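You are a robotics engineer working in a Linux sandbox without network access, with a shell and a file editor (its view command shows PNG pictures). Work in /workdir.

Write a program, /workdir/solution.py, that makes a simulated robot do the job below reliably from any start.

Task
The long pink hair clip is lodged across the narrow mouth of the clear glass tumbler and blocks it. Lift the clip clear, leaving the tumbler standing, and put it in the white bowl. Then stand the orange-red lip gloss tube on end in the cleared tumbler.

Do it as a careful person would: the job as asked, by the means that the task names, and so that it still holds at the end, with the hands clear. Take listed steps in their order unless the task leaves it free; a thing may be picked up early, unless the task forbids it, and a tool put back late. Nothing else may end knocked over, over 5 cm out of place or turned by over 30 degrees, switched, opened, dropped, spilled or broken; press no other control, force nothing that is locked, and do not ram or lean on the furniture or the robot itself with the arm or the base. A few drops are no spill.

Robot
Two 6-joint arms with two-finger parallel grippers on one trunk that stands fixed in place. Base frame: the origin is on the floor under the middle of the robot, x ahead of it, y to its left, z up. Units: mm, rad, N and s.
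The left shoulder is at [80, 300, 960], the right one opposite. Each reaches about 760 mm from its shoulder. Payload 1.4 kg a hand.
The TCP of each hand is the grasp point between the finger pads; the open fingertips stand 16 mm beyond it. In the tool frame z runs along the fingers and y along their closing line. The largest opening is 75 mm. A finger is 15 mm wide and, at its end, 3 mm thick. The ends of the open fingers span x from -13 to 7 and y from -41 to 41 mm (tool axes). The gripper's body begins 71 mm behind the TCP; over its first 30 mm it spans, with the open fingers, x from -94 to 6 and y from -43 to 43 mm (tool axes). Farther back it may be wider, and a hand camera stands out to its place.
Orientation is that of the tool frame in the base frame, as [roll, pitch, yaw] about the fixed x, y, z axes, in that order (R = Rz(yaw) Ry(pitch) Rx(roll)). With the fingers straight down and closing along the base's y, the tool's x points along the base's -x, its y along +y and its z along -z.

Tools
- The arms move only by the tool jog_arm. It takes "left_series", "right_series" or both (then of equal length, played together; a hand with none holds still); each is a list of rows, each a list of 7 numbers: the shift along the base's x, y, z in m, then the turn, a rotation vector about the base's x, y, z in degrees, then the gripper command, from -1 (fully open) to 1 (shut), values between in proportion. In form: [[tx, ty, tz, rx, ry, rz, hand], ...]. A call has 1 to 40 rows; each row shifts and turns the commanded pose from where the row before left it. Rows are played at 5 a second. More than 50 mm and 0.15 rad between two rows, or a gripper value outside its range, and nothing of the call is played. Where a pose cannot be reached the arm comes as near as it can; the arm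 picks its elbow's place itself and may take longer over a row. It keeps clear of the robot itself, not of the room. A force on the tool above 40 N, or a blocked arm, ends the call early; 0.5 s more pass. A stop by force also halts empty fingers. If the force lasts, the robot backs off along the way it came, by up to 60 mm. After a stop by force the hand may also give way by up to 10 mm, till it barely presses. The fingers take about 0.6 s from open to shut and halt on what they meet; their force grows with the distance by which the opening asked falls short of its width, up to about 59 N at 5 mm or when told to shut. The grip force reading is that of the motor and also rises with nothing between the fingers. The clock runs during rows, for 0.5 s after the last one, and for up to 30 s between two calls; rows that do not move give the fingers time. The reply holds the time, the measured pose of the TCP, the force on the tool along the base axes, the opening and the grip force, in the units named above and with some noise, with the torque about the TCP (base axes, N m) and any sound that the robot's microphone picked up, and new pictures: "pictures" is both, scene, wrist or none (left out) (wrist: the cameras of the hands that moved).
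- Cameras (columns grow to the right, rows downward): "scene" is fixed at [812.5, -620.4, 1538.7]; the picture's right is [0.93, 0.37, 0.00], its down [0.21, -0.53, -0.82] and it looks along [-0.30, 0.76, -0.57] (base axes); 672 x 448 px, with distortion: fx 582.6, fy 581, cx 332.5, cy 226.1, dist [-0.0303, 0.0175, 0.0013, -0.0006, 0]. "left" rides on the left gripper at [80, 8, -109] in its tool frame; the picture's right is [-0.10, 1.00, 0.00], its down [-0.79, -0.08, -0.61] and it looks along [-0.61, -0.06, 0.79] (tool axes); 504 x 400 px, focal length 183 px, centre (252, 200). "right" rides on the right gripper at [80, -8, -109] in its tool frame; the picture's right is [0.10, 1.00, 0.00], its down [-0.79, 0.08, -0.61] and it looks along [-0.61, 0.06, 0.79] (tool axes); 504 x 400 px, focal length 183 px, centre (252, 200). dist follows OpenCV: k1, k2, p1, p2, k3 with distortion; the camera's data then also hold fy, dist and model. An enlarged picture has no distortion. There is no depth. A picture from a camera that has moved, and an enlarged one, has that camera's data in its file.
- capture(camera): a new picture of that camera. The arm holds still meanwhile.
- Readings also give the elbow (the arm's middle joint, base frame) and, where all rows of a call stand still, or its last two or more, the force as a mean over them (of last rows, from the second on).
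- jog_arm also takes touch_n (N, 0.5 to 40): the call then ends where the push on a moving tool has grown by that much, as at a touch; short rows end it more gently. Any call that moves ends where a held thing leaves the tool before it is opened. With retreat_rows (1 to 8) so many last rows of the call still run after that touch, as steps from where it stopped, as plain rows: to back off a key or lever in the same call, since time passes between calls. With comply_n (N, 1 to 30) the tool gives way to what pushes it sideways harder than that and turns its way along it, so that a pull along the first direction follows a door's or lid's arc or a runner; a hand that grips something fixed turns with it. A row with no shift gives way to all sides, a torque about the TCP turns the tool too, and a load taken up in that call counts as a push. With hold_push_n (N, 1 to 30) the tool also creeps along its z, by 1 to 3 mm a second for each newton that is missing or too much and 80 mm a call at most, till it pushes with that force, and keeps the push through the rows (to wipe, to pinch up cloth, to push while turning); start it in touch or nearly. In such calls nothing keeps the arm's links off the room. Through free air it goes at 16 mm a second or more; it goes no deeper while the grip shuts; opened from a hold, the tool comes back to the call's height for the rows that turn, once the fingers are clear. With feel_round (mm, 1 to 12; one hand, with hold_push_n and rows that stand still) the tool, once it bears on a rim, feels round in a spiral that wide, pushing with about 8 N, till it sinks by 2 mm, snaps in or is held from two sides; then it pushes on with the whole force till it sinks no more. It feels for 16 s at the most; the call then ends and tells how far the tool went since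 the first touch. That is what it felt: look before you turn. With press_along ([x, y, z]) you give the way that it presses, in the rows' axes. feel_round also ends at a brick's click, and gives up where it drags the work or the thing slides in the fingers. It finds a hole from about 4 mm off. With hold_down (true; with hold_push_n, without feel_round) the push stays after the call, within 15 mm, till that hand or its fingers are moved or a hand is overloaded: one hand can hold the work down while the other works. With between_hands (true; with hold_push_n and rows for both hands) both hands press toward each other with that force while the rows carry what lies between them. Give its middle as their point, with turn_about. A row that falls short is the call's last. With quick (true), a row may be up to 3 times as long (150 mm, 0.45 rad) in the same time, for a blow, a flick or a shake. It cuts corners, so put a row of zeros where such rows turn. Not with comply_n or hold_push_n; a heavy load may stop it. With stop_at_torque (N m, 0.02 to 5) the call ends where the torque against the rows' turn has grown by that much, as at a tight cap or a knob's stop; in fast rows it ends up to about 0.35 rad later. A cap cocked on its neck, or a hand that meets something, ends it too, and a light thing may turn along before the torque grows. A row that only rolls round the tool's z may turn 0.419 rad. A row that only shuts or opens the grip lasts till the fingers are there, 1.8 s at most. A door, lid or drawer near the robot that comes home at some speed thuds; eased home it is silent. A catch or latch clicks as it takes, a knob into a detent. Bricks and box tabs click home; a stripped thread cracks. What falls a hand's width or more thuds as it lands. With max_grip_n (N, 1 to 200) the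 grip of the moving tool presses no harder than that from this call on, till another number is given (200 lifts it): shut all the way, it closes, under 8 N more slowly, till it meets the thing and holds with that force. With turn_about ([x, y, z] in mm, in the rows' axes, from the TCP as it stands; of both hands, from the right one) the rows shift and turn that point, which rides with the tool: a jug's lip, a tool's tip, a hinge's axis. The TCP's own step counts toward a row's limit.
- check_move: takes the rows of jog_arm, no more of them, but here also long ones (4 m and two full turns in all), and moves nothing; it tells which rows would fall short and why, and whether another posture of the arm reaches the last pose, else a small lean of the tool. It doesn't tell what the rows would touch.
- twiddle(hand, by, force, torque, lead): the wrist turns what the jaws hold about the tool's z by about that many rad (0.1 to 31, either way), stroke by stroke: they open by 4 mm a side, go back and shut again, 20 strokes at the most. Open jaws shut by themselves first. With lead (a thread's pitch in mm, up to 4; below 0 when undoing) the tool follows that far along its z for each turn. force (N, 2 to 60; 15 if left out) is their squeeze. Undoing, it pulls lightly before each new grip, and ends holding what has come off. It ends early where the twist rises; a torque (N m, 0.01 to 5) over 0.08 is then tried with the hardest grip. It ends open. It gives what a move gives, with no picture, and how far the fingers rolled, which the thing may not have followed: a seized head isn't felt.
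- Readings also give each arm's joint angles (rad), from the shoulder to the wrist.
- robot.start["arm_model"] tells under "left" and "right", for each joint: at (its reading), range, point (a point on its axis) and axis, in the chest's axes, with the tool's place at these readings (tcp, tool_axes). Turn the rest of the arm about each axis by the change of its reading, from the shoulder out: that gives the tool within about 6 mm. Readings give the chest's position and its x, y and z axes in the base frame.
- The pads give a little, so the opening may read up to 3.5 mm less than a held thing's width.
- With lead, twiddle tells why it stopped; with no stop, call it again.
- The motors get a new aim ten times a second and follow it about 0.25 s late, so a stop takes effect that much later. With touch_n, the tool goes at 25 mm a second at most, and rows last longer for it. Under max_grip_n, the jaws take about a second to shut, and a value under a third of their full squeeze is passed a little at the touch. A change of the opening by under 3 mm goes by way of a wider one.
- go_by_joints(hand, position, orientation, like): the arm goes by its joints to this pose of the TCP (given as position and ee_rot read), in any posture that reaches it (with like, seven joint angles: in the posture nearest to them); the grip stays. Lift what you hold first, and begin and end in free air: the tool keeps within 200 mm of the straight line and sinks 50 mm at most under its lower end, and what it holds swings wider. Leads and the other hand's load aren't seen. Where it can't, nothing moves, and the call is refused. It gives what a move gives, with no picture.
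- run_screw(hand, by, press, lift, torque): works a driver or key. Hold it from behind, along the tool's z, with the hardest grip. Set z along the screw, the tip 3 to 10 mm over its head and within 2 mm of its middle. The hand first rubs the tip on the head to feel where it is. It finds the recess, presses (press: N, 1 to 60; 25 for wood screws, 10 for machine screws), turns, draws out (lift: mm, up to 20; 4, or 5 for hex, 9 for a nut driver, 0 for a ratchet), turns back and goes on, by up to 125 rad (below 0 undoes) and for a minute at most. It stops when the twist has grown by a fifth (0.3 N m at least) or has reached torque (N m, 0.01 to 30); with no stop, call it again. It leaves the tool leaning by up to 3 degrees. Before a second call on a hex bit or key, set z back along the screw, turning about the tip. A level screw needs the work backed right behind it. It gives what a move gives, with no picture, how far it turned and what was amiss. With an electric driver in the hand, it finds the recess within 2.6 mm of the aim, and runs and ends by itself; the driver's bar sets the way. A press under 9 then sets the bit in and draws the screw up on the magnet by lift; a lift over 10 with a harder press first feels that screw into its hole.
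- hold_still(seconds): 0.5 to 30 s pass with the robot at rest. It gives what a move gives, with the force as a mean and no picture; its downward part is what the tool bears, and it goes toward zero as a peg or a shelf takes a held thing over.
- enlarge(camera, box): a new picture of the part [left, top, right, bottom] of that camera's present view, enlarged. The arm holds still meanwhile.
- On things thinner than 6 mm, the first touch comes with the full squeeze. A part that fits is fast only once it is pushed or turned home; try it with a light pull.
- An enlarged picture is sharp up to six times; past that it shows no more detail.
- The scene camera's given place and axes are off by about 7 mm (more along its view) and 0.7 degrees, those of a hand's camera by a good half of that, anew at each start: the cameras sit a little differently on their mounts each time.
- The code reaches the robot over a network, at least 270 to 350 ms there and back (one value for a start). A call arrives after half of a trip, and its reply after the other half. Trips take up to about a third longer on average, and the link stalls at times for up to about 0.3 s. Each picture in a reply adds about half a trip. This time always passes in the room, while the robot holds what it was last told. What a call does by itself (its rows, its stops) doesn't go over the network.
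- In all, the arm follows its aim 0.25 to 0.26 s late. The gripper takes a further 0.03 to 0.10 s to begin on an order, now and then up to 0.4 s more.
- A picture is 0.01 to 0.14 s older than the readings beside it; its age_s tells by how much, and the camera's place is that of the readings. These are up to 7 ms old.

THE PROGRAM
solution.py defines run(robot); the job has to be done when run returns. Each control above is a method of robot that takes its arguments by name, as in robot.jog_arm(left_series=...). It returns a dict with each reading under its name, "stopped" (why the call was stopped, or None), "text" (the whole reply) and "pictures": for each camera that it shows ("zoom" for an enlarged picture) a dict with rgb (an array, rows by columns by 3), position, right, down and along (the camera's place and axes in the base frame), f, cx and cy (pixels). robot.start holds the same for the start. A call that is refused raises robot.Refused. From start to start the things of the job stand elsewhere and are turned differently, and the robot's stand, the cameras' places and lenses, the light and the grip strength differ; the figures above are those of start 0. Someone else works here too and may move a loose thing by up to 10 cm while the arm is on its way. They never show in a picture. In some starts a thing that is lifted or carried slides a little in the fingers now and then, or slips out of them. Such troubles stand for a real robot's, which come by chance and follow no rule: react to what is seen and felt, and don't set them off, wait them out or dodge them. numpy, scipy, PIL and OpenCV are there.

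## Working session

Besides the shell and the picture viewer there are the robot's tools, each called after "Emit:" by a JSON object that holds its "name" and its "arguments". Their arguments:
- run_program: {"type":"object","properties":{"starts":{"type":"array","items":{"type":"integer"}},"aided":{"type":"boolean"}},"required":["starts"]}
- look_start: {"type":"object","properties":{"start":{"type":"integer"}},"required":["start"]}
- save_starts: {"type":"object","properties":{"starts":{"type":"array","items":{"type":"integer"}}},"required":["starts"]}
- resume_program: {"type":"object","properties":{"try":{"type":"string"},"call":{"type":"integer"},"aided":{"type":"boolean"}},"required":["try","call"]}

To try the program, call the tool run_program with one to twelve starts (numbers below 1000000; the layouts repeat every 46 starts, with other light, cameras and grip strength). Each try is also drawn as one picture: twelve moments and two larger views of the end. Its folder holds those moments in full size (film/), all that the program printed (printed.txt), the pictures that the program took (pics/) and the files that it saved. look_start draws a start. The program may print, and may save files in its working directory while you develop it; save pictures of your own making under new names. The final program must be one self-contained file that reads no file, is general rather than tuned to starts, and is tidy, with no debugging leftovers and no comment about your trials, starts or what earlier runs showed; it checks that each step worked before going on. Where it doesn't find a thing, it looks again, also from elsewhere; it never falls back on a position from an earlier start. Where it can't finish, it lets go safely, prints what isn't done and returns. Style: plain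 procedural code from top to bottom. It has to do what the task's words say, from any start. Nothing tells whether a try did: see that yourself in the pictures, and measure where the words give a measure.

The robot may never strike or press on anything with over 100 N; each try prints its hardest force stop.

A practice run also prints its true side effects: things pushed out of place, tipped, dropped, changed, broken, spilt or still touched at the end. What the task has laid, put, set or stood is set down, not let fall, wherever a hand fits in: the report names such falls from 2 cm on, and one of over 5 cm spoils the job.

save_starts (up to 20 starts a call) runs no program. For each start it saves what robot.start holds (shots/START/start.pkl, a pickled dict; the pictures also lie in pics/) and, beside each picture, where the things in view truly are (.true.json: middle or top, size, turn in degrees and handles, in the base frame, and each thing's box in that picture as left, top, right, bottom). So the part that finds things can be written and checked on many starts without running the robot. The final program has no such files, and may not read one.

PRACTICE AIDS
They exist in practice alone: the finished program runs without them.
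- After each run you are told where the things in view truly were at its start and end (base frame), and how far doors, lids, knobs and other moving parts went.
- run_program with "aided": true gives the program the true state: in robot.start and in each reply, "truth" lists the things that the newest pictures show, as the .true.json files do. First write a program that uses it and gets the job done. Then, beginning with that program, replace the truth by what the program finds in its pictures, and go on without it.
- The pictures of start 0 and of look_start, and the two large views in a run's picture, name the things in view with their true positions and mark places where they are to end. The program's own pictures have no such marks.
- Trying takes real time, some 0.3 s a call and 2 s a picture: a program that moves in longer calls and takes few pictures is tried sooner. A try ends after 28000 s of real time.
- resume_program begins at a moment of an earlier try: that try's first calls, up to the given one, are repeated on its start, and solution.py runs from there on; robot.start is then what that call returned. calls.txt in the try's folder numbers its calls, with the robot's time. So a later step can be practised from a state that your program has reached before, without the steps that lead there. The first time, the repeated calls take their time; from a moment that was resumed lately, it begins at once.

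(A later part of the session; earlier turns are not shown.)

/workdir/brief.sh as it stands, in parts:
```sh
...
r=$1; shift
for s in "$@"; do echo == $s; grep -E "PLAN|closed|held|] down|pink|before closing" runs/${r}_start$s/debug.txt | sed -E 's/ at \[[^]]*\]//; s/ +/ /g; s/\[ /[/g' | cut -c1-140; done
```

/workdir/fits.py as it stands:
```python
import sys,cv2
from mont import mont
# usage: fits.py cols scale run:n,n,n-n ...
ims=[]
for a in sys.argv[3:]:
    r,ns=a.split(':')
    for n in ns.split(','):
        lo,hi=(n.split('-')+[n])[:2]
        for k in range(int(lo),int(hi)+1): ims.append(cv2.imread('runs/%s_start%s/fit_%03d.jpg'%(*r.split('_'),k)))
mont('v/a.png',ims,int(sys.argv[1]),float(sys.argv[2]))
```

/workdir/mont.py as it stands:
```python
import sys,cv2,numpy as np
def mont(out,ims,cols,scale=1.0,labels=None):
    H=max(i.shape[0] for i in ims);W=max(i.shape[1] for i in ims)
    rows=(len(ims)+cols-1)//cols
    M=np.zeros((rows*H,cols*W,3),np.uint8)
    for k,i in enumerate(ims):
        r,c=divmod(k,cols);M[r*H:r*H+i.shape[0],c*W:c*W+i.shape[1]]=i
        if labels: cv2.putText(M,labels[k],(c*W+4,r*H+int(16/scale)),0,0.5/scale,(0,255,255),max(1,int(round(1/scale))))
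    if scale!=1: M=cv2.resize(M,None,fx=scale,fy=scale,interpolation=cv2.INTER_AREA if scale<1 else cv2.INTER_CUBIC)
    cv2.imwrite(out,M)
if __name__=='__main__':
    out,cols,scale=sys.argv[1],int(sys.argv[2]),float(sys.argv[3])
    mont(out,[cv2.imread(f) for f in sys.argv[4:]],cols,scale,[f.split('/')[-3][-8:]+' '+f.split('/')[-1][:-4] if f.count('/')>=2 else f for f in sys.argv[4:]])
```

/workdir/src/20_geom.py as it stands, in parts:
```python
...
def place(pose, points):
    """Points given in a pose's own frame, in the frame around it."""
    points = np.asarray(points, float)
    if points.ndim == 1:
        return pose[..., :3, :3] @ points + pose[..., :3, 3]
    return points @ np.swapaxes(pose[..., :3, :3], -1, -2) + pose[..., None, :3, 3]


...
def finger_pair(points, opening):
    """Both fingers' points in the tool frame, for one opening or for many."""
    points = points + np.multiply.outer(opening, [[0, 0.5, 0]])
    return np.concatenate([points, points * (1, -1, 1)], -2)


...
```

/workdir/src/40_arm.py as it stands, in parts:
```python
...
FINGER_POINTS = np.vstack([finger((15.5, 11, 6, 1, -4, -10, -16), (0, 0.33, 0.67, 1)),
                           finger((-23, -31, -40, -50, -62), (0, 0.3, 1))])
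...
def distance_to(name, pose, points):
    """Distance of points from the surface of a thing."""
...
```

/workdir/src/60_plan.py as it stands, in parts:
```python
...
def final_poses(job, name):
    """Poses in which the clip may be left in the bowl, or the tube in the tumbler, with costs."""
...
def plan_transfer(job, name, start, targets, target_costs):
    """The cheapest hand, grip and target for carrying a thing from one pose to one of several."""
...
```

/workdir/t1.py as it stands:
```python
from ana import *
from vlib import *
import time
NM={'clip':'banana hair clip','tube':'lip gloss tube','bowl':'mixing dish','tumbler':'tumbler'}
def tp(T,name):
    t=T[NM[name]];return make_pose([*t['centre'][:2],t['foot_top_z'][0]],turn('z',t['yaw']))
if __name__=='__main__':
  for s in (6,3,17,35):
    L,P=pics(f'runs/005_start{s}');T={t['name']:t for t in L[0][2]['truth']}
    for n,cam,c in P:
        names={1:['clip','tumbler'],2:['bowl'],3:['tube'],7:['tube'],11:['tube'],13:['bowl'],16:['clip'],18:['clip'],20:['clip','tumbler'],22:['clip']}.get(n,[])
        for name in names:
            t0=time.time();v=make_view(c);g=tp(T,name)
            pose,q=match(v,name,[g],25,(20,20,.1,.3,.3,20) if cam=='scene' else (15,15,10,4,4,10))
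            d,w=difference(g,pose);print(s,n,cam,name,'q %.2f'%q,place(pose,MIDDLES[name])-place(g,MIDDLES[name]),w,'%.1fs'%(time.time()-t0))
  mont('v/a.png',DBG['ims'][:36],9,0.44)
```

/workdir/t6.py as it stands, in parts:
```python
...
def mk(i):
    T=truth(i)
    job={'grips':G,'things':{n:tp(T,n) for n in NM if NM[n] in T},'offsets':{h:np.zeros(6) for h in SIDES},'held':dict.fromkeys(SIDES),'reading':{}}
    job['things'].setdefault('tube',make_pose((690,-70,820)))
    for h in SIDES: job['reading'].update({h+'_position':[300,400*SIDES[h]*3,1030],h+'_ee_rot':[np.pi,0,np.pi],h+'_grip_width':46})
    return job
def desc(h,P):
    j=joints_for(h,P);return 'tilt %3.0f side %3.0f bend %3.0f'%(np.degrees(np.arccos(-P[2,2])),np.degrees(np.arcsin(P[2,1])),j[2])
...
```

Emit:
{"name": "run_program", "arguments": {"starts": [16,62,154,13,105], "aided": true}}

```text
start 16: the program ran to its end; ended at 241 s after 157 calls; force stops 0; side effects: none; picture: runs/019_start16/film.png
truly, at the start (base frame, mm): banana hair clip middle [775.0, 112.0, 922.0], turned -173.0 degrees; mixing dish middle [702.0, -17.0, 843.0], turned -81.0 degrees; lip gloss tube middle [740.0, -120.0, 850.0], turned -180.0 degrees; tumbler middle [774.0, 117.0, 866.0], turned -173.0 degrees; fitness watch middle [705.0, -275.0, 829.0], turned -120.0 degrees; charging puck middle [703.0, -278.0, 823.0], turned 180.0 degrees; end vanity drawer middle [703.0, 292.0, 687.0], slid to 0.0 (shut 0.0, open 330.0); shallow vanity drawer middle [704.0, -344.0, 687.0], slid to 0.0 (shut 0.0, open 330.0); lip gloss tube cap middle [740.0, -120.0, 890.0], turned -180.0 degrees; watch cord middle [791.0, -334.0, 877.0]; banana hair clip clasp middle [770.0, 114.0, 932.0], turned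 to -0.0 degrees (shut 0.0, open 100.0); blush case lid middle [826.0, -335.0, 868.0], turned to -0.0 degrees (shut 0.0, open 110.0); blush case middle [826.0, -335.0, 853.0], turned -80.0 degrees; balm tin lid middle [828.0, -334.0, 838.0], turned -120.0 degrees; balm tin middle [828.0, -334.0, 830.0], turned -120.0 degrees; soap bar middle [795.0, -476.0, 834.0], turned -72.0 degrees
truly, at the end (base frame, mm): banana hair clip middle [696.0, -16.0, 856.0], turned -126.0 degrees; mixing dish middle [704.0, -26.0, 843.0], turned -76.0 degrees; lip gloss tube middle [766.0, 107.0, 862.0], turned -135.0 degrees; tumbler middle [770.0, 109.0, 866.0], turned -173.0 degrees; black hair ribbon middle [303.0, 489.0, 1326.0], its own corners [[267.0, 493.0, 1215.0], [310.0, 487.0, 1208.0], [333.0, 495.0, 1233.0], [285.0, 487.0, 1226.0]], 7% lying open; fitness watch middle [705.0, -275.0, 829.0], turned -120.0 degrees; floral hair ribbon middle [231.0, 487.0, 1316.0], its own corners [[189.0, 493.0, 1187.0], [253.0, 474.0, 1179.0], [274.0, 495.0, 1225.0], [203.0, 484.0, 1215.0]], 7% lying open; sheep figurine middle [565.0, 649.0, 1137.0], turned 0.0 degrees; swab box middle [618.0, 644.0, 1156.0], turned 0.0 degrees; watch cord middle [791.0, -334.0, 877.0]
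truly, parts that move: end vanity drawer slides from 0 (shut) to 330 (open) mm: 0 at the start, 0 to 0 on the way, 0 at the end; shallow vanity drawer slides from 0 (shut) to 330 (open) mm: 0 at the start, 0 to 0 on the way, 0 at the end; banana hair clip clasp turns from 0 (shut) to 100 (open) degrees: -0 at the start, -0 to 0.1 on the way, -0 at the end; blush case lid turns from 0 (shut) to 110 (open) degrees: -0 at the start, -0 to -0 on the way, -0 at the end; hair oil bottle pump slides from 0 (shut) to 12 (open) mm: -0 at the start, -0 to -0 on the way, -0 at the end
The hair clip lies in the bowl and the lip gloss tube stands in the tumbler.

start 62: the program ran to its end; ended at 233 s after 156 calls; force stops 0; side effects: none; picture: runs/019_start62/film.png
truly, at the start (base frame, mm): banana hair clip middle [775.0, 112.0, 922.0], turned -173.0 degrees; mixing dish middle [702.0, -17.0, 843.0], turned -81.0 degrees; lip gloss tube middle [740.0, -120.0, 850.0], turned -180.0 degrees; tumbler middle [774.0, 117.0, 866.0], turned -173.0 degrees; fitness watch middle [705.0, -275.0, 829.0], turned -120.0 degrees; end vanity drawer middle [703.0, 292.0, 687.0], slid to 0.0 (shut 0.0, open 330.0); shallow vanity drawer middle [704.0, -344.0, 687.0], slid to 0.0 (shut 0.0, open 330.0); lip gloss tube cap middle [740.0, -120.0, 890.0], turned -180.0 degrees; watch cord middle [791.0, -334.0, 877.0]; banana hair clip clasp middle [770.0, 114.0, 932.0], turned to -0.0 degrees (shut 0.0, open 100.0); blush case lid middle [826.0, -335.0, 868.0], turned to -0.0 degrees (shut 0.0, open 110.0); blush case middle [826.0, -335.0, 853.0], turned -80.0 degrees; balm tin lid middle [828.0, -334.0, 838.0], turned -120.0 degrees; balm tin middle [828.0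, -334.0, 830.0], turned -120.0 degrees; soap bar middle [795.0, -476.0, 834.0], turned -72.0 degrees
truly, at the end (base frame, mm): banana hair clip middle [693.0, -12.0, 856.0], turned -122.0 degrees; mixing dish middle [702.0, -18.0, 843.0], turned -76.0 degrees; lip gloss tube middle [767.0, 109.0, 862.0], turned -117.0 degrees; tumbler middle [771.0, 109.0, 866.0], turned -170.0 degrees; fitness watch middle [705.0, -275.0, 829.0], turned -120.0 degrees; watch cord middle [791.0, -334.0, 877.0]
truly, parts that move: end vanity drawer slides from 0 (shut) to 330 (open) mm: 0 at the start, 0 to 0 on the way, 0 at the end; shallow vanity drawer slides from 0 (shut) to 330 (open) mm: 0 at the start, 0 to 0 on the way, 0 at the end; banana hair clip clasp turns from 0 (shut) to 100 (open) degrees: -0 at the start, -0 to -0 on the way, -0 at the end; blush case lid turns from 0 (shut) to 110 (open) degrees: -0 at the start, -0 to -0 on the way, -0 at the end; hair oil bottle pump slides from 0 (shut) to 12 (open) mm: -0 at the start, -0 to -0 on the way, -0 at the end
The hair clip lies in the bowl and the lip gloss tube stands in the tumbler.

start 154: the program ran to its end; ended at 107 s after 45 calls; force stops 0; side effects: hair clip was dropped, not set down; banana hair clip was let fall 8 cm into its place; picture: runs/019_start154/film.png
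truly, at the start (base frame, mm): banana hair clip middle [775.0, 112.0, 922.0], turned -173.0 degrees; mixing dish middle [702.0, -17.0, 843.0], turned -81.0 degrees; lip gloss tube middle [740.0, -120.0, 850.0], turned -180.0 degrees; tumbler middle [774.0, 117.0, 866.0], turned -173.0 degrees; fitness watch middle [705.0, -275.0, 829.0], turned -120.0 degrees; charging puck middle [703.0, -278.0, 823.0], turned 180.0 degrees; end vanity drawer middle [703.0, 292.0, 687.0], slid to 0.0 (shut 0.0, open 330.0); shallow vanity drawer middle [704.0, -344.0, 687.0], slid to 0.0 (shut 0.0, open 330.0); lip gloss tube cap middle [740.0, -120.0, 890.0], turned -180.0 degrees; watch cord middle [791.0, -334.0, 877.0]; banana hair clip clasp middle [770.0, 114.0, 932.0], turned to -0.0 degrees (shut 0.0, open 100.0); blush case lid middle [826.0, -335.0, 868.0], turned to -0.0 degrees (shut 0.0, open 110.0); blush case middle [826.0, -335.0, 853.0], turned -80.0 degrees; balm tin lid middle [828.0, -334.0, 838.0], turned -120.0 degrees; balm tin middle [828.0, -334.0, 830.0], turned -120.0 degrees; soap bar middle [795.0, -476.0, 834.0], turned -72.0 degrees
truly, at the end (base frame, mm): banana hair clip middle [908.0, 122.0, 831.0], turned -124.0 degrees; mixing dish middle [702.0, -17.0, 843.0], turned -81.0 degrees; lip gloss tube middle [740.0, -120.0, 850.0], turned -180.0 degrees; tumbler middle [754.0, 102.0, 866.0], turned 169.0 degrees; black hair ribbon middle [303.0, 489.0, 1326.0], its own corners [[267.0, 493.0, 1215.0], [310.0, 487.0, 1208.0], [333.0, 495.0, 1233.0], [285.0, 487.0, 1226.0]], 7% lying open; floral hair ribbon middle [231.0, 487.0, 1316.0], its own corners [[189.0, 493.0, 1187.0], [253.0, 474.0, 1179.0], [274.0, 495.0, 1225.0], [203.0, 484.0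, 1215.0]], 7% lying open; fitness watch middle [705.0, -275.0, 829.0], turned -120.0 degrees; lip gloss tube cap middle [740.0, -120.0, 890.0], turned -180.0 degrees; watch cord middle [791.0, -334.0, 877.0]
truly, parts that move: end vanity drawer slides from 0 (shut) to 330 (open) mm: 0 at the start, 0 to 0 on the way, 0 at the end; shallow vanity drawer slides from 0 (shut) to 330 (open) mm: 0 at the start, 0 to 0 on the way, 0 at the end; banana hair clip clasp turns from 0 (shut) to 100 (open) degrees: -0 at the start, -0 to -0 on the way, -0 at the end; blush case lid turns from 0 (shut) to 110 (open) degrees: -0 at the start, -0 to -0 on the way, -0 at the end
The fingers have no proper hold on the clip.
Stopping: neither hand can take the clip and reach the bowl with it.
Not done: the hair clip is not in the bowl.
Not done: the lip gloss tube does not stand in the tumbler.

start 13: the program ran to its end; ended at 96 s after 48 calls; force stops 0; side effects: tumbler was pushed out of place; picture: runs/019_start13/film.png
truly, at the start (base frame, mm): banana hair clip middle [711.0, 210.0, 922.0], turned -11.0 degrees; mixing dish middle [732.0, 76.0, 843.0], turned 30.0 degrees; lip gloss tube middle [740.0, -120.0, 850.0], turned -180.0 degrees; tumbler middle [710.0, 205.0, 866.0], turned -11.0 degrees; fitness watch middle [705.0, -275.0, 829.0], turned -120.0 degrees; charging puck middle [703.0, -278.0, 823.0], turned 180.0 degrees; banana hair clip clasp middle [715.0, 206.0, 932.0], turned to -0.0 degrees (shut 0.0, open 100.0); end vanity drawer middle [703.0, 292.0, 687.0], slid to 0.0 (shut 0.0, open 330.0); shallow vanity drawer middle [704.0, -344.0, 687.0], slid to 0.0 (shut 0.0, open 330.0); lip gloss tube cap middle [740.0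, -120.0, 890.0], turned -180.0 degrees; watch cord middle [791.0, -334.0, 877.0]; blush case lid middle [826.0, -335.0, 868.0], turned to -0.0 degrees (shut 0.0, open 110.0); blush case middle [826.0, -335.0, 853.0], turned -80.0 degrees; balm tin lid middle [828.0, -334.0, 838.0], turned -120.0 degrees; balm tin middle [828.0, -334.0, 830.0], turned -120.0 degrees; soap bar middle [795.0, -476.0, 834.0], turned -72.0 degrees
truly, at the end (base frame, mm): banana hair clip middle [828.0, 310.0, 830.0], turned -77.0 degrees; mixing dish middle [732.0, 76.0, 843.0], turned 30.0 degrees; lip gloss tube middle [740.0, -120.0, 850.0], turned -180.0 degrees; tumbler middle [676.0, 221.0, 866.0], turned 36.0 degrees; black hair ribbon middle [303.0, 489.0, 1326.0], its own corners [[267.0, 493.0, 1215.0], [310.0, 487.0, 1208.0], [333.0, 495.0, 1233.0], [285.0, 487.0, 1226.0]], 7% lying open; floral hair ribbon middle [231.0, 487.0, 1316.0], its own corners [[189.0, 493.0, 1187.0], [253.0, 474.0, 1179.0], [274.0, 495.0, 1225.0], [203.0, 484.0, 1215.0]], 7% lying open; fitness watch middle [705.0, -275.0, 829.0], turned -120.0 degrees; swab box middle [618.0, 644.0, 1156.0], turned 0.0 degrees; lip gloss tube cap middle [740.0, -120.0, 890.0], turned -180.0 degrees; watch cord middle [791.0, -334.0, 877.0]
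truly, parts that move: banana hair clip clasp turns from 0 (shut) to 100 (open) degrees: -0 at the start, -0 to -0 on the way, -0 at the end; end vanity drawer slides from 0 (shut) to 330 (open) mm: 0 at the start, 0 to 0 on the way, 0 at the end; shallow vanity drawer slides from 0 (shut) to 330 (open) mm: 0 at the start, 0 to 0 on the way, 0 at the end; blush case lid turns from 0 (shut) to 110 (open) degrees: -0 at the start, -0 to -0 on the way, -0 at the end
The fingers have no proper hold on the clip.
Stopping: neither hand can take the clip and reach the bowl with it.
Not done: the hair clip is not in the bowl.
Not done: the lip gloss tube does not stand in the tumbler.

start 105: the program ran to its end; ended at 243 s after 163 calls; force stops 0; side effects: none; picture: runs/019_start105/film.png
truly, at the start (base frame, mm): banana hair clip middle [711.0, 210.0, 922.0], turned -11.0 degrees; mixing dish middle [732.0, 76.0, 843.0], turned 30.0 degrees; lip gloss tube middle [740.0, -120.0, 850.0], turned -180.0 degrees; tumbler middle [710.0, 205.0, 866.0], turned -11.0 degrees; fitness watch middle [705.0, -275.0, 829.0], turned -120.0 degrees; charging puck middle [703.0, -278.0, 823.0], turned 180.0 degrees; banana hair clip clasp middle [715.0, 206.0, 932.0], turned to -0.0 degrees (shut 0.0, open 100.0); dark hair ribbon middle [287.0, 605.0, 1053.0], its own corners [[266.0, 589.0, 927.0], [301.0, 591.0, 925.0], [304.0, 632.0, 938.0], [271.0, 618.0, 935.0]], 12% lying open; end vanity drawer middle [703.0, 292.0, 687.0], slid to 0.0 (shut 0.0, open 330.0); shallow vanity drawer middle [704.0, -344.0, 687.0], slid to 0.0 (shut 0.0, open 330.0); lip gloss tube cap middle [740.0, -120.0, 890.0], turned -180.0 degrees; watch cord middle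 [791.0, -334.0, 877.0]; tiger hair ribbon middle [218.0, 595.0, 1094.0], its own corners [[181.0, 596.0, 1012.0], [243.0, 586.0, 1006.0], [246.0, 587.0, 1022.0], [190.0, 626.0, 1020.0]], 13% lying open; blush case lid middle [826.0, -335.0, 868.0], turned to -0.0 degrees (shut 0.0, open 110.0); cat figurine middle [422.0, 648.0, 1152.0], turned 0.0 degrees; blush case middle [826.0, -335.0, 853.0], turned -80.0 degrees
truly, at the end (base frame, mm): banana hair clip middle [738.0, 75.0, 867.0], turned -99.0 degrees; mixing dish middle [739.0, 75.0, 843.0], turned 29.0 degrees; lip gloss tube middle [705.0, 216.0, 862.0], turned 169.0 degrees; tumbler middle [703.0, 216.0, 866.0], turned -3.0 degrees; dark hair ribbon middle [287.0, 605.0, 1053.0], its own corners [[266.0, 589.0, 927.0], [301.0, 591.0, 925.0], [304.0, 632.0, 938.0], [271.0, 618.0, 935.0]], 12% lying open; tiger hair ribbon middle [218.0, 595.0, 1094.0], its own corners [[181.0, 596.0, 1012.0], [243.0, 586.0, 1006.0], [246.0, 587.0, 1022.0], [190.0, 626.0, 1020.0]], 13% lying open; lip gloss tube cap middle [705.0, 216.0, 902.0], turned 169.0 degrees; cat figurine middle [422.0, 648.0, 1152.0], turned 0.0 degrees; pillar candle middle [372.0, 656.0, 1171.0], turned -180.0 degrees; pillar candle middle [324.0, 657.0, 1171.0], turned 180.0 degrees; fitness watch middle [705.0, -275.0, 829.0], turned -120.0 degrees; charging puck middle [703.0, -278.0, 823.0], turned 180.0 degrees; toadstool figurine middle [488.0, 671.0, 1167.0], turned 0.0 degrees; sheep figurine middle [565.0, 649.0, 1137.0], turned 0.0 degrees; rose hair ribbon middle [153.0, 490.0, 1301.0], its own corners [[107.0, 495.0, 1154.0], [168.0, 484.0, 1144.0], [200.0, 508.0, 1205.0], [136.0, 487.0, 1188.0]], 7% lying open; sheep figurine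 middle [155.0, 653.0, 1135.0], turned 0.0 degrees
truly, parts that move: banana hair clip clasp turns from 0 (shut) to 100 (open) degrees: -0 at the start, -0 to -0 on the way, -0 at the end; end vanity drawer slides from 0 (shut) to 330 (open) mm: 0 at the start, 0 to 0 on the way, 0 at the end; shallow vanity drawer slides from 0 (shut) to 330 (open) mm: 0 at the start, 0 to 0 on the way, 0 at the end; blush case lid turns from 0 (shut) to 110 (open) degrees: -0 at the start, -0 to -0 on the way, -0 at the end
The hair clip lies in the bowl and the lip gloss tube stands in the tumbler.
```

```bash
cd /workdir && for s in 16 62 154 13 105; do echo == $s; grep -E "PLAN clip|closed|before closing|released" runs/019_start$s/debug.txt | head -5 | sed -E 's/ +/ /g; s/\[ /[/g' | cut -c1-170; grep -m1 "] held" runs/019_start$s/debug.txt | sed -E 's/ +/ /g; s/\[ /[/g'; done; cat dev/dbg.py
```

```text
== 16
[9 6s] PLAN clip left bowl 19.99 open 61 [13. -38. 7.] tilt 81 side -18 bend 32 | tilt 58 side 0 bend 46 [689. -6. 855.] [0. -40.]
[16 22s] PLAN clip left bowl 19.31 open 61 [10. -34. 6.] tilt 75 side -9 bend 26 | tilt 52 side 0 bend 31 [683. -14. 863.] [0. -31.]
[25 37s] before closing 14 at [771. 108. 924.] lean 0.0 err [-4.2 -4.3 1.6] true tilt 0 foot 912.0 dyaw 2 off goal [-0.6 1.1 -0.3] [0. 0.2 -0.3]
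[26 41s] closed 21.60 22.50
[51 75s] released 21 at [690. -19. 877.] lean 30.8 err [-6.2 -3.3 20.5] true tilt 31 foot 824.0 dyaw 6
[29 44s] held 15 0.34 w 21.20 moved [0. 0. 0.] [0. 0. 0.] at [789. 113. 950.] lean 12.5 err [-5.7 8.3 -1.7] true tilt 4 foot 942.0 dyaw 14
== 62
[9 6s] PLAN clip left bowl 19.87 open 63 [11. -33. 6.] tilt 74 side -8 bend 31 | tilt 52 side 0 bend 32 [677. -24. 864.] [0. -31.]
[16 21s] PLAN clip left bowl 19.74 open 63 [11. -33. 6.] tilt 74 side -8 bend 29 | tilt 52 side 0 bend 31 [681. -18. 863.] [0. -31.]
[26 36s] before closing 14 at [769. 103. 922.] lean 0.0 err [-5.9 -9.1 -0.3] true tilt 0 foot 912.0 dyaw 2 off goal [0.5 0.3 -0.4] [0. 0.1 0.3]
[27 40s] closed 22.20 22.20
[51 74s] released 22 at [691. -19. 864.] lean 11.5 err [-2. -7.5 8.5] true tilt 31 foot 824.0 dyaw 2
[32 46s] held 15 0.38 w 21.30 moved [0. 0. 0.] [0. 0. 0.] at [792. 109. 953.] lean 11.5 err [-11.4 2.9 2.9] true tilt 5 foot 939.0 dyaw 12
== 154
[9 6s] PLAN clip left bowl 22.08 open 62 [11. -33. 5.] tilt 81 side -8 bend 22 | tilt 59 side 0 bend 34 [705. -24. 864.] [0. -31.]
[16 20s] PLAN clip left bowl 19.73 open 63 [11. -33. 6.] tilt 74 side -8 bend 28 | tilt 52 side 0 bend 30 [683. -16. 864.] [0. -31.]
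[25 35s] before closing 14 at [773. 105. 922.] lean 0.0 err [-2.3 -7.3 0.5] true tilt 0 foot 912.0 dyaw 0 off goal [0.3 -0. 0.4] [-0.1 -0.7 0.6]
[26 40s] closed 3.40 23.50
[29 43s] released 15 at [773. 105. 922.] lean 0.0 err [-135.3 -17.3 91.5] true tilt 94 foot 819.0 dyaw -49
== 13
[9 6s] PLAN clip left bowl 19.65 open 59 [-9. 34. 5.] tilt 80 side -16 bend 35 | tilt 58 side 0 bend 41 [722. 62. 862.] [0. 40.]
[16 21s] PLAN clip left bowl 17.64 open 56 [-8. -36. 5.] tilt 75 side 9 bend 41 | tilt 52 side 0 bend 37 [714. 79. 864.] [0. -31.]
[29 42s] before closing 14 at [705. 213. 920.] lean 0.0 err [-5.6 3.5 -2.3] true tilt 0 foot 912.0 dyaw -2 off goal [0.3 -0.3 -1.5] [0.2 0.1 -0. ]
[30 47s] closed 2.60 25.50
[33 50s] released 15 at [705. 213. 920.] lean 0.0 err [-122.6 -96.5 89.7] true tilt 112 foot 814.0 dyaw 64
== 105
[9 6s] PLAN clip left bowl 17.94 open 56 [-8. -36. 5.] tilt 75 side 9 bend 40 | tilt 52 side 0 bend 39 [712. 85. 864.] [0. -31.]
[16 20s] PLAN clip left bowl 17.87 open 56 [-8. -36. 5.] tilt 75 side 9 bend 46 | tilt 52 side 0 bend 37 [715. 85. 863.] [0. -31.]
[26 39s] before closing 14 at [704. 218. 920.] lean 0.0 err [-6.8 7.8 -2.1] true tilt 0 foot 912.0 dyaw -3 off goal [0.2 0.7 -1.1] [0.3 0.3 0. ]
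[27 42s] closed 20.50 22.60
[51 77s] released 22 at [720. 84. 873.] lean 31.4 err [-17.6 9.5 6.3] true tilt 9 foot 851.0 dyaw -11
[31 48s] held 15 0.51 w 20.50 moved [0. 0. 0.] [0. 0. 0.] at [724. 209. 950.] lean 12.1 err [-16. -3. -4.9] true tilt 1 foot 945.0 dyaw -9


import pickle, time, types
DBG = {"ims": [], "n": 0, "save": True, "truth": {}, "calls": 0, "log": [], "t": 0}
np.set_printoptions(suppress=True, linewidth=200, precision=1)
TRUE_NAMES = {'clip': 'banana hair clip', 'tube': 'lip gloss tube', 'bowl': 'mixing dish', 'tumbler': 'tumbler'}
TRUE_MID = {'clip': 9.5, 'tube': 30, 'bowl': 23, 'tumbler': 46}
def debug(job, *a):
    line = "[%d %.0fs] " % (DBG["calls"], DBG["t"]) + " ".join("%.2f" % x if isinstance(x, float) else str(x) for x in a)
    if DBG["save"]: open("debug.txt", "a").write(line + "\n")
    else: print(line)
def debug_match(view, name, pose, pixels, quality, parts=None):
    im = np.ascontiguousarray(np.asarray(view["rgb"])[..., ::-1]).copy()
    cs = cv2.findContours(silhouette(view, parts or OUTLINES[name], pose), cv2.RETR_EXTERNAL, cv2.CHAIN_APPROX_NONE)[0]
    cv2.drawContours(im, cs, -1, (0, 255, 0), 1)
    for u, v in pixels: cv2.circle(im, (int(round(u)), int(round(v))), 1, (255, 0, 0), -1)
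    if im.shape[1] < 600: im = im[::-1, ::-1].copy()
    else: im = cv2.resize(im, (504, 336), interpolation=cv2.INTER_AREA)
    DBG["n"] += 1; DBG["q"] = quality
    cv2.putText(im, "%d c%d %s %.2f" % (DBG["n"], DBG["calls"], name, quality), (4, 28), 0, 1.0, (0, 255, 255), 2)
    if DBG["save"]:
        cv2.imwrite("fit_%03d.jpg" % DBG["n"], im)
        if quality < FAIR_FIT.get(name, 0): debug(None, "   poor fit", DBG["n"], name, float(quality))
    else: DBG["ims"].append(im)
def debug_robot(robot):
    def note(name, k, r):
        DBG["t"] = r.get("time_s", DBG["t"])
        DBG["now"] = {t["name"]: t for t in r.get("truth", [])}
        DBG["truth"].update(DBG["now"])
        DBG["log"].append((DBG["calls"], name, k, {a: b for a, b in r.items() if a != "pictures"}))
        pickle.dump(DBG["log"], open("log.pkl", "wb"))
    def wrap(name):
        def call(**k):
            r = getattr(robot, name)(**k); DBG["calls"] += 1; note(name, k, r); return r
        return call
    note("start", {}, robot.start)
    global match
    inner = match
    def logged(view, name, guesses, slack, spread, *more):
        out = inner(view, name, guesses, slack, spread, *more)
        DBG.setdefault("matches", []).append(dict(n=DBG["n"], call=DBG["calls"], pose=view["pose"], name=name, guesses=guesses, slack=slack, spread=spread, more=more, out=out))
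        pickle.dump(DBG["matches"], open("matches.pkl", "wb"))
        return out
    match = logged
    return types.SimpleNamespace(start=robot.start, Refused=robot.Refused, **{n: wrap(n) for n in ("jog_arm", "capture", "enlarge", "hold_still", "go_by_joints", "check_move")})
def debug_error(name, pose):
    t = DBG.get("now", {}).get(TRUE_NAMES[name])
    s = "at %s lean %.1f" % (place(pose, (0, 0, TRUE_MID[name])).round(), lean(pose))
    if t:
        s += " err %s true tilt %s foot %s" % (place(pose, (0, 0, TRUE_MID[name])) - t["centre"], t["tilt"], t["foot_top_z"][0])
        if name == "clip": s += " dyaw %.0f" % ((np.degrees(np.arctan2(pose[1, 0], pose[0, 0])) - t["yaw"] + 180) % 360 - 180)
    return s
def debug_thing(job, source, name):
    debug(job, "fit", DBG["n"], source, name, float(DBG["q"]), debug_error(name, job["things"][name]))
def debug_held(job, hand, old, quality):
    name, new = job["held"][hand]
    debug(job, "held", DBG["n"], float(quality), "w", job["reading"][hand + "_grip_width"], "moved", place(new, MIDDLES[name]) - place(old, MIDDLES[name]), difference(old, new)[1], debug_error(name, tool_pose(job, hand) @ new))
def debug_truth(job, name, text, hand=None, goal=None):
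    if not DBG["truth"]: return
    pose = job["things"].get(name)
    if pose is None: pose = tool_pose(job, hand) @ job["held"][hand][1]
    v = scene_view(job, outline_of(name, pose), 30)
    if v: debug_match(v, name, pose, [], 9)
    debug(job, text, DBG["n"], debug_error(name, pose), *(("off goal", *difference(goal, tool_pose(job, hand))) if hand else ()))
def debug_plan(job, name, p):
    def desc(P): return 'tilt %.0f side %.0f bend %.0f' % (np.degrees(np.arccos(-P[2, 2])), np.degrees(np.arcsin(P[2, 1])), joints_for(p["hand"], P)[2])
    if "pose" not in p: return debug(job, "PLAN none")
    g = p["pose"]
    debug(job, "PLAN", name, p["hand"], p["vessel"], float(p["cost"]), "open %.0f" % p["opening"], g[:3, 3].round(), desc(job["things"][name] @ g), "|", desc(p["target"] @ p["hold"]), p["target"][:3, 3].round(), np.degrees(np.arcsin(p['target'][2, :2])).round())
```

```bash
cd /workdir && python3 fits.py 4 0.8 019_13:12-15 019_154:12-15 019_16:12-15 019_105:12-15
```

```text
(no output)
```

View /workdir/v/a.png

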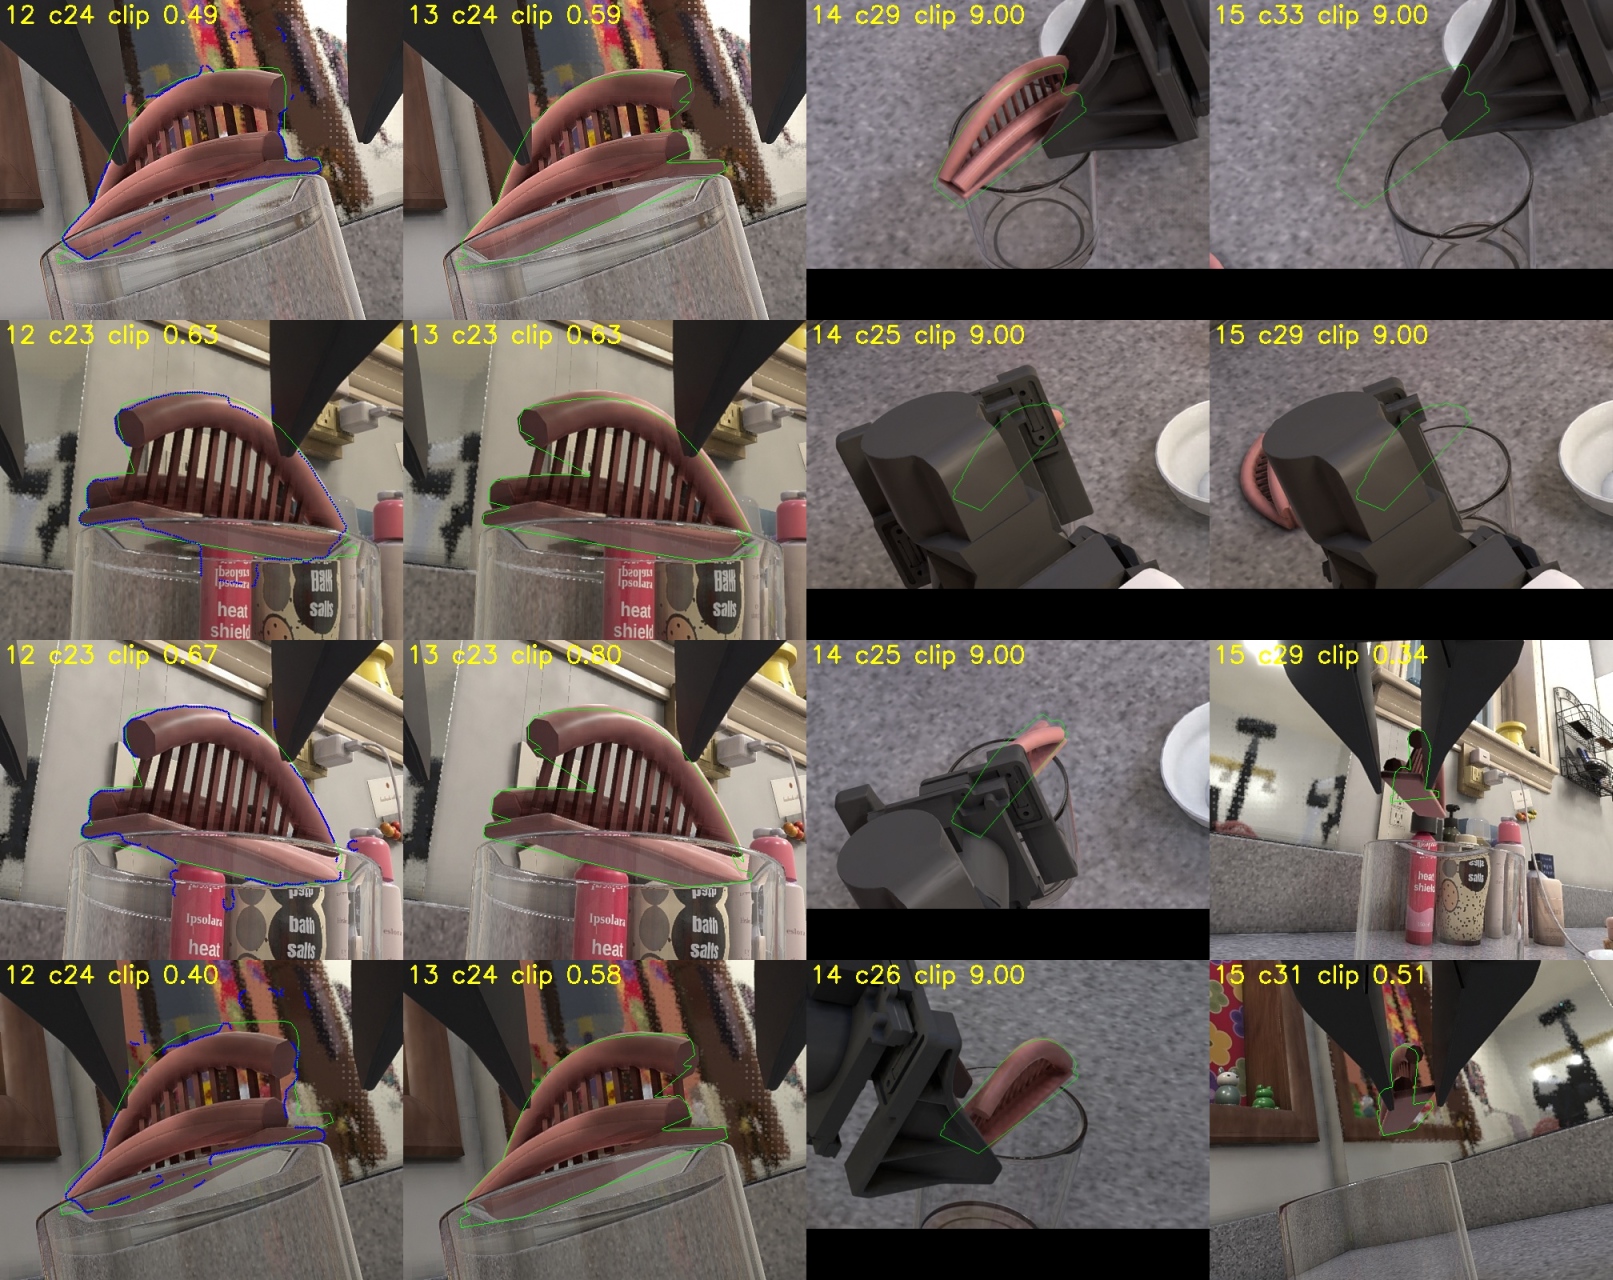

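```bash
cd /workdir && for d in runs/*_start{13,16,59,62,108,32,24,70,27,73}; do [ -f $d/debug.txt ] || continue; echo "== $d: $(tail -1 $d/printed.txt | cut -c1-30)"; awk '/PLAN clip/{p=$0} /closed/&&!c{print p; print; c=1} /\] held/&&c==1{print; c=2}' $d/debug.txt | sed -E 's/ at \[[^]]*\]//; s/ +/ /g; s/\[ /[/g; s/^\[[^]]*\]//; s/\|.*//; s/moved.*true/true/' | tr '\n' ';'; echo; done
```

```text
== runs/008_start13: Not done: the lip gloss tube d

== runs/010_start13: KeyError: 'places'
 PLAN clip left bowl 14.54 open 50 [-2. -0. 19.] tilt 55 side -45 bend 39 ; closed 38.70 22.60; held 17 0.73 w 38.70 true tilt 1 foot 944.0 dyaw 0;
== runs/011_start13: The hair clip lies in the bowl
 PLAN clip left bowl 19.26 open 54 [-2. 0. 17.] tilt 47 side -37 bend 30 ; closed 20.90 21.60; held 17 0.61 w 20.90 true tilt 35 foot 943.0 dyaw 0;
== runs/016_start13: The hair clip lies in the bowl
 PLAN clip left bowl 19.04 open 54 [-2. -0. 17.] tilt 53 side -37 bend 32 ; closed 21.00 22.70; held 20 0.59 w 20.90 true tilt 34 foot 945.0 dyaw 2;
== runs/019_start13: Not done: the lip gloss tube d
 PLAN clip left bowl 17.64 open 56 [-8. -36. 5.] tilt 75 side 9 bend 41 ; closed 2.60 25.50;
== runs/011_start16: The hair clip lies in the bowl
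 PLAN clip left bowl 28.35 open 47 [10. 0. 21.] tilt 63 side 60 bend 29 ; closed 36.20 21.80; held 14 0.78 w 36.20 true tilt 1 foot 944.0 dyaw -1;
== runs/016_start16: Not done: the lip gloss tube d
 PLAN clip left bowl 20.30 open 67 [13. 22. 19.] tilt 81 side 59 bend 43 ; closed 0.00 44.00;
== runs/017_start16: The hair clip lies in the bowl
 PLAN clip left bowl 20.15 open 68 [13. 22. 19.] tilt 81 side 59 bend 44 ; closed 30.30 0.10; held 28 0.64 w 20.10 true tilt 6 foot 925.0 dyaw 3;
== runs/019_start16: The hair clip lies in the bowl
 PLAN clip left bowl 19.31 open 61 [10. -34. 6.] tilt 75 side -9 bend 26 ; closed 21.60 22.50; held 15 0.34 w 21.20 true tilt 4 foot 942.0 dyaw 14;
== runs/017_start59: The hair clip lies in the bowl
 PLAN clip left bowl 18.83 open 54 [-1. -0. 17.] tilt 53 side -37 bend 31 ; closed 22.40 21.40; held 15 0.43 w 22.40 true tilt 59 foot 943.0 dyaw 3;
== runs/017_start62: The hair clip lies in the bowl
 PLAN clip left bowl 19.89 open 68 [13. 22. 19.] tilt 81 side 59 bend 42 ; closed 18.30 21.90; held 15 0.33 w 11.50 true tilt 56 foot 908.0 dyaw 6;
== runs/019_start62: The hair clip lies in the bowl
 PLAN clip left bowl 19.74 open 63 [11. -33. 6.] tilt 74 side -8 bend 29 ; closed 22.20 22.20; held 15 0.38 w 21.30 true tilt 5 foot 939.0 dyaw 12;
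== runs/017_start108: The hair clip lies in the bowl
 PLAN clip left bowl 19.88 open 68 [13. 22. 19.] tilt 81 side 59 bend 45 ; closed 23.90 22.30; held 15 0.35 w 21.10 true tilt 34 foot 933.0 dyaw -6;
== runs/008_start32: The hair clip lies in the bowl
 PLAN clip left bowl 6.92 open 45 [8. 3. 20.] tilt 60 side -45 bend 33 ; closed 16.40 22.10; held 13 0.86 true tilt 25 foot 945.0 dyaw 0;
== runs/010_start32: KeyError: 'places'
 PLAN clip left bowl 10.67 open 43 [4. -11. 16.] tilt 60 side -45 bend 28 ; closed 21.10 21.50; held 14 0.42 w 21.10 true tilt 22 foot 936.0 dyaw 0;
== runs/017_start32: The hair clip lies in the bowl
 PLAN clip left bowl 12.59 open 43 [4. -0. 17.] tilt 60 side -45 bend 26 ; closed 21.30 21.50; held 15 0.76 w 21.30 true tilt 25 foot 951.0 dyaw 0;
== runs/010_start24: KeyError: 'places'
 PLAN clip left bowl 5.90 open 42 [1. -0. 12.] tilt 44 side 38 bend 33 ; closed 22.10 21.30; held 17 0.46 w 22.10 true tilt 15 foot 947.0 dyaw 3;
== runs/016_start24: The hair clip lies in the bowl
 PLAN clip left bowl 5.39 open 42 [1. -0. 12.] tilt 44 side 38 bend 31 ; closed 22.10 22.00; held 19 0.68 w 22.10 true tilt 13 foot 946.0 dyaw -0;
== runs/010_start27: Not done: the lip gloss tube d
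 PLAN clip left bowl 11.70 open 46 [3. -11. 13.] tilt 67 side -37 bend 32 ; closed 20.80 22.10; held 14 0.25 w 20.80 true tilt 30 foot 942.0 dyaw 1;
== runs/011_start27: The hair clip lies in the bowl
 PLAN clip left bowl 10.10 open 50 [1. 10. 7.] tilt 69 side -15 bend 26 ; closed 21.20 21.00; held 20 0.42 w 21.20 true tilt 2 foot 954.0 dyaw 1;
== runs/017_start27: The hair clip lies in the bowl
 PLAN clip left bowl 12.34 open 42 [2. -0. 14.] tilt 63 side -37 bend 29 ; closed 21.50 21.50; held 15 0.67 w 21.50 true tilt 18 foot 946.0 dyaw -2;
```

```bash
cd /workdir && cat > t15.py <<'E'
from t6 import *
for i in range(40):
    job=mk(i);st=job['things']['clip'];p=plan_transfer(job,'clip',st,*final_poses(job,'clip'))
    ops=np.linspace(p['opening'],21,5)
    pts=place(st@p['pose'],finger_pair(FINGER_POINTS,ops))
    print(i,'%.1f'%p['cost'],desc('left',st@p['pose']),distance_to('tumbler',job['things']['tumbler'],pts).min(-1).round(1),(pts[...,2].min(-1)-912).round(1))
E
python3 t15.py
```

```text
[62800, 49680] 2.1744797229766846
0 6.3 tilt  65 side   0 bend  42 [11.6 13.1 14.2 15.2 15.9] [1. 1. 1. 1. 1.]
1 10.8 tilt  75 side   0 bend  84 [6.5 7.5 7.8 8.3 9. ] [1. 1. 1. 1. 1.]
2 1.5 tilt  25 side   0 bend  44 [ 7.2  9.3 11.6 13.8 16. ] [-14. -14. -14. -14. -14.]
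3 2.7 tilt  25 side   0 bend  56 [ 5.9  7.9  9.8 11.6 13.4] [-14. -14. -14. -14. -14.]
4 11.4 tilt  75 side   0 bend  73 [ 8.5  9.3  9.8 10.6 11. ] [1. 1. 1. 1. 1.]
5 1.3 tilt  25 side   0 bend  66 [ 7.4  9.5 11.8 14.  16.2] [-14. -14. -14. -14. -14.]
6 1.4 tilt  17 side  -7 bend  63 [ 7.1  9.4 11.6 13.8 15.9] [-15.4 -15.1 -14.8 -14.4 -14.1]
7 2.2 tilt  26 side  -7 bend  40 [ 5.7  8.  10.2 12.3 14.2] [-15.4 -15.1 -14.7 -14.3 -13.9]
8 5.3 tilt  45 side   0 bend  75 [ 7.7  9.7 11.8 13.2 14.8] [-9. -9. -9. -9. -9.]
9 5.2 tilt  38 side  30 bend  37 [ 5.9  8.9 12.  15.1 18.1] [-12.4 -10.6  -8.8  -7.   -5.2]
10 7.9 tilt  75 side   0 bend  28 [6.5 7.5 7.8 8.2 8.9] [1. 1. 1. 1. 1.]
11 6.7 tilt  41 side -22 bend  46 [ 6.4  8.3 10.3 12.2 14.2] [-12.2 -11.2 -10.3  -9.4  -8.5]
12 3.2 tilt  33 side  23 bend  49 [ 4.8  6.3  8.8 11.6 14.6] [-16.8 -15.5 -14.2 -12.9 -11.5]
13 18.2 tilt  75 side   9 bend  35 [ 4.1  0.  -1.6 -1.  -1.4] [-10.1  -9.4  -8.7  -8.1  -7.4]
14 1.7 tilt  26 side   8 bend  49 [ 6.4  8.5 10.5 12.4 14.1] [-15.4 -15.1 -14.8 -14.4 -14.1]
15 11.8 tilt  75 side   0 bend  65 [6.7 7.6 7.9 8.5 9.2] [1. 1. 1. 1. 1.]
16 20.1 tilt  81 side -18 bend  31 [ 4.7  0.3 -1.6 -1.6 -1. ] [-11.7 -10.2  -8.7  -7.2  -5.7]
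17 4.1 tilt  36 side   8 bend  85 [ 6.5  8.5 10.4 12.3 14. ] [-15.4 -15.1 -14.8 -14.4 -14.1]
18 6.6 tilt  47 side -15 bend  39 [ 6.   7.8  9.7 11.4 12.8] [-11.6 -10.9 -10.2  -9.6  -8.9]
19 8.3 tilt  35 side   0 bend  64 [ 9.2 11.1 13.2 14.9 16.4] [1. 1. 1. 1. 1.]
20 2.7 tilt  25 side   0 bend  57 [ 6.   7.9  9.9 11.8 13.6] [-14. -14. -14. -14. -14.]
21 1.3 tilt  25 side   0 bend  67 [ 7.5  9.6 11.8 14.1 16.2] [-14. -14. -14. -14. -14.]
22 2.1 tilt  25 side   0 bend  41 [ 6.   7.9  9.9 11.8 13.6] [-14. -14. -14. -14. -14.]
23 1.6 tilt  36 side   8 bend  45 [ 6.6  8.6 10.6 12.5 14.2] [-15.4 -15.1 -14.8 -14.4 -14.1]
24 7.2 tilt  49 side  38 bend  35 [ 5.2  7.7 10.3 12.4 14.5] [-12.1 -10.5  -8.8  -7.2  -5.6]
25 1.7 tilt  25 side   0 bend  43 [ 6.3  8.2 10.1 12.  13.8] [-14. -14. -14. -14. -14.]
26 4.1 tilt  38 side  30 bend  41 [ 4.6  7.1 10.  12.3 14.4] [-16.7 -14.9 -13.1 -11.3  -9.5]
27 12.6 tilt  63 side -37 bend  29 [0.3 2.2 3.2 4.4 6.1] [-12.1 -10.5  -8.8  -7.2  -5.6]
28 2.3 tilt  25 side   0 bend  52 [ 7.4  9.6 11.8 14.  16.2] [-14. -14. -14. -14. -14.]
29 4.1 tilt  38 side  30 bend  45 [ 4.6  6.7  8.7 10.7 12.7] [-16.7 -15.4 -14.2 -12.9 -11.6]
30 4.6 tilt  45 side  -7 bend  45 [ 7.5  9.2 10.8 12.6 14.2] [-10.5 -10.1  -9.8  -9.5  -9.1]
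31 1.6 tilt  25 side   0 bend  73 [ 6.1  8.   9.9 11.8 13.6] [-14. -14. -14. -14. -14.]
32 13.8 tilt  58 side -45 bend  33 [-0.2  0.8  3.5  6.3  9.1] [-13.1 -10.9  -8.7  -6.4  -4.2]
33 3.7 tilt  33 side -30 bend  38 [ 5.3  7.6  9.8 11.8 13.9] [-16.7 -15.4 -14.2 -12.9 -11.6]
34 1.8 tilt  35 side   0 bend  59 [ 6.7  9.  11.  12.8 14.6] [-14. -14. -14. -14. -14.]
35 3.3 tilt  45 side   8 bend  51 [ 7.7  9.6 11.6 13.6 15.1] [-10.5 -10.1  -9.7  -9.3  -8.9]
36 5.0 tilt  45 side -30 bend  39 [ 5.1  7.9 10.3 11.6 13.6] [-16.7 -14.9 -13.1 -11.3  -9.5]
37 1.4 tilt  26 side  -7 bend  60 [ 7.3  9.7 11.8 13.7 15.6] [-15.4 -15.1 -14.8 -14.4 -14.1]
38 10.6 tilt  38 side -15 bend  68 [ 7.8  9.8 11.6 13.4 15.3] [-11.6 -10.9 -10.2  -9.6  -8.9]
39 3.0 tilt  29 side -15 bend  55 [ 6.2  8.2 10.2 12.2 14.2] [-16.4 -15.7 -15.1 -14.4 -13.8]
```

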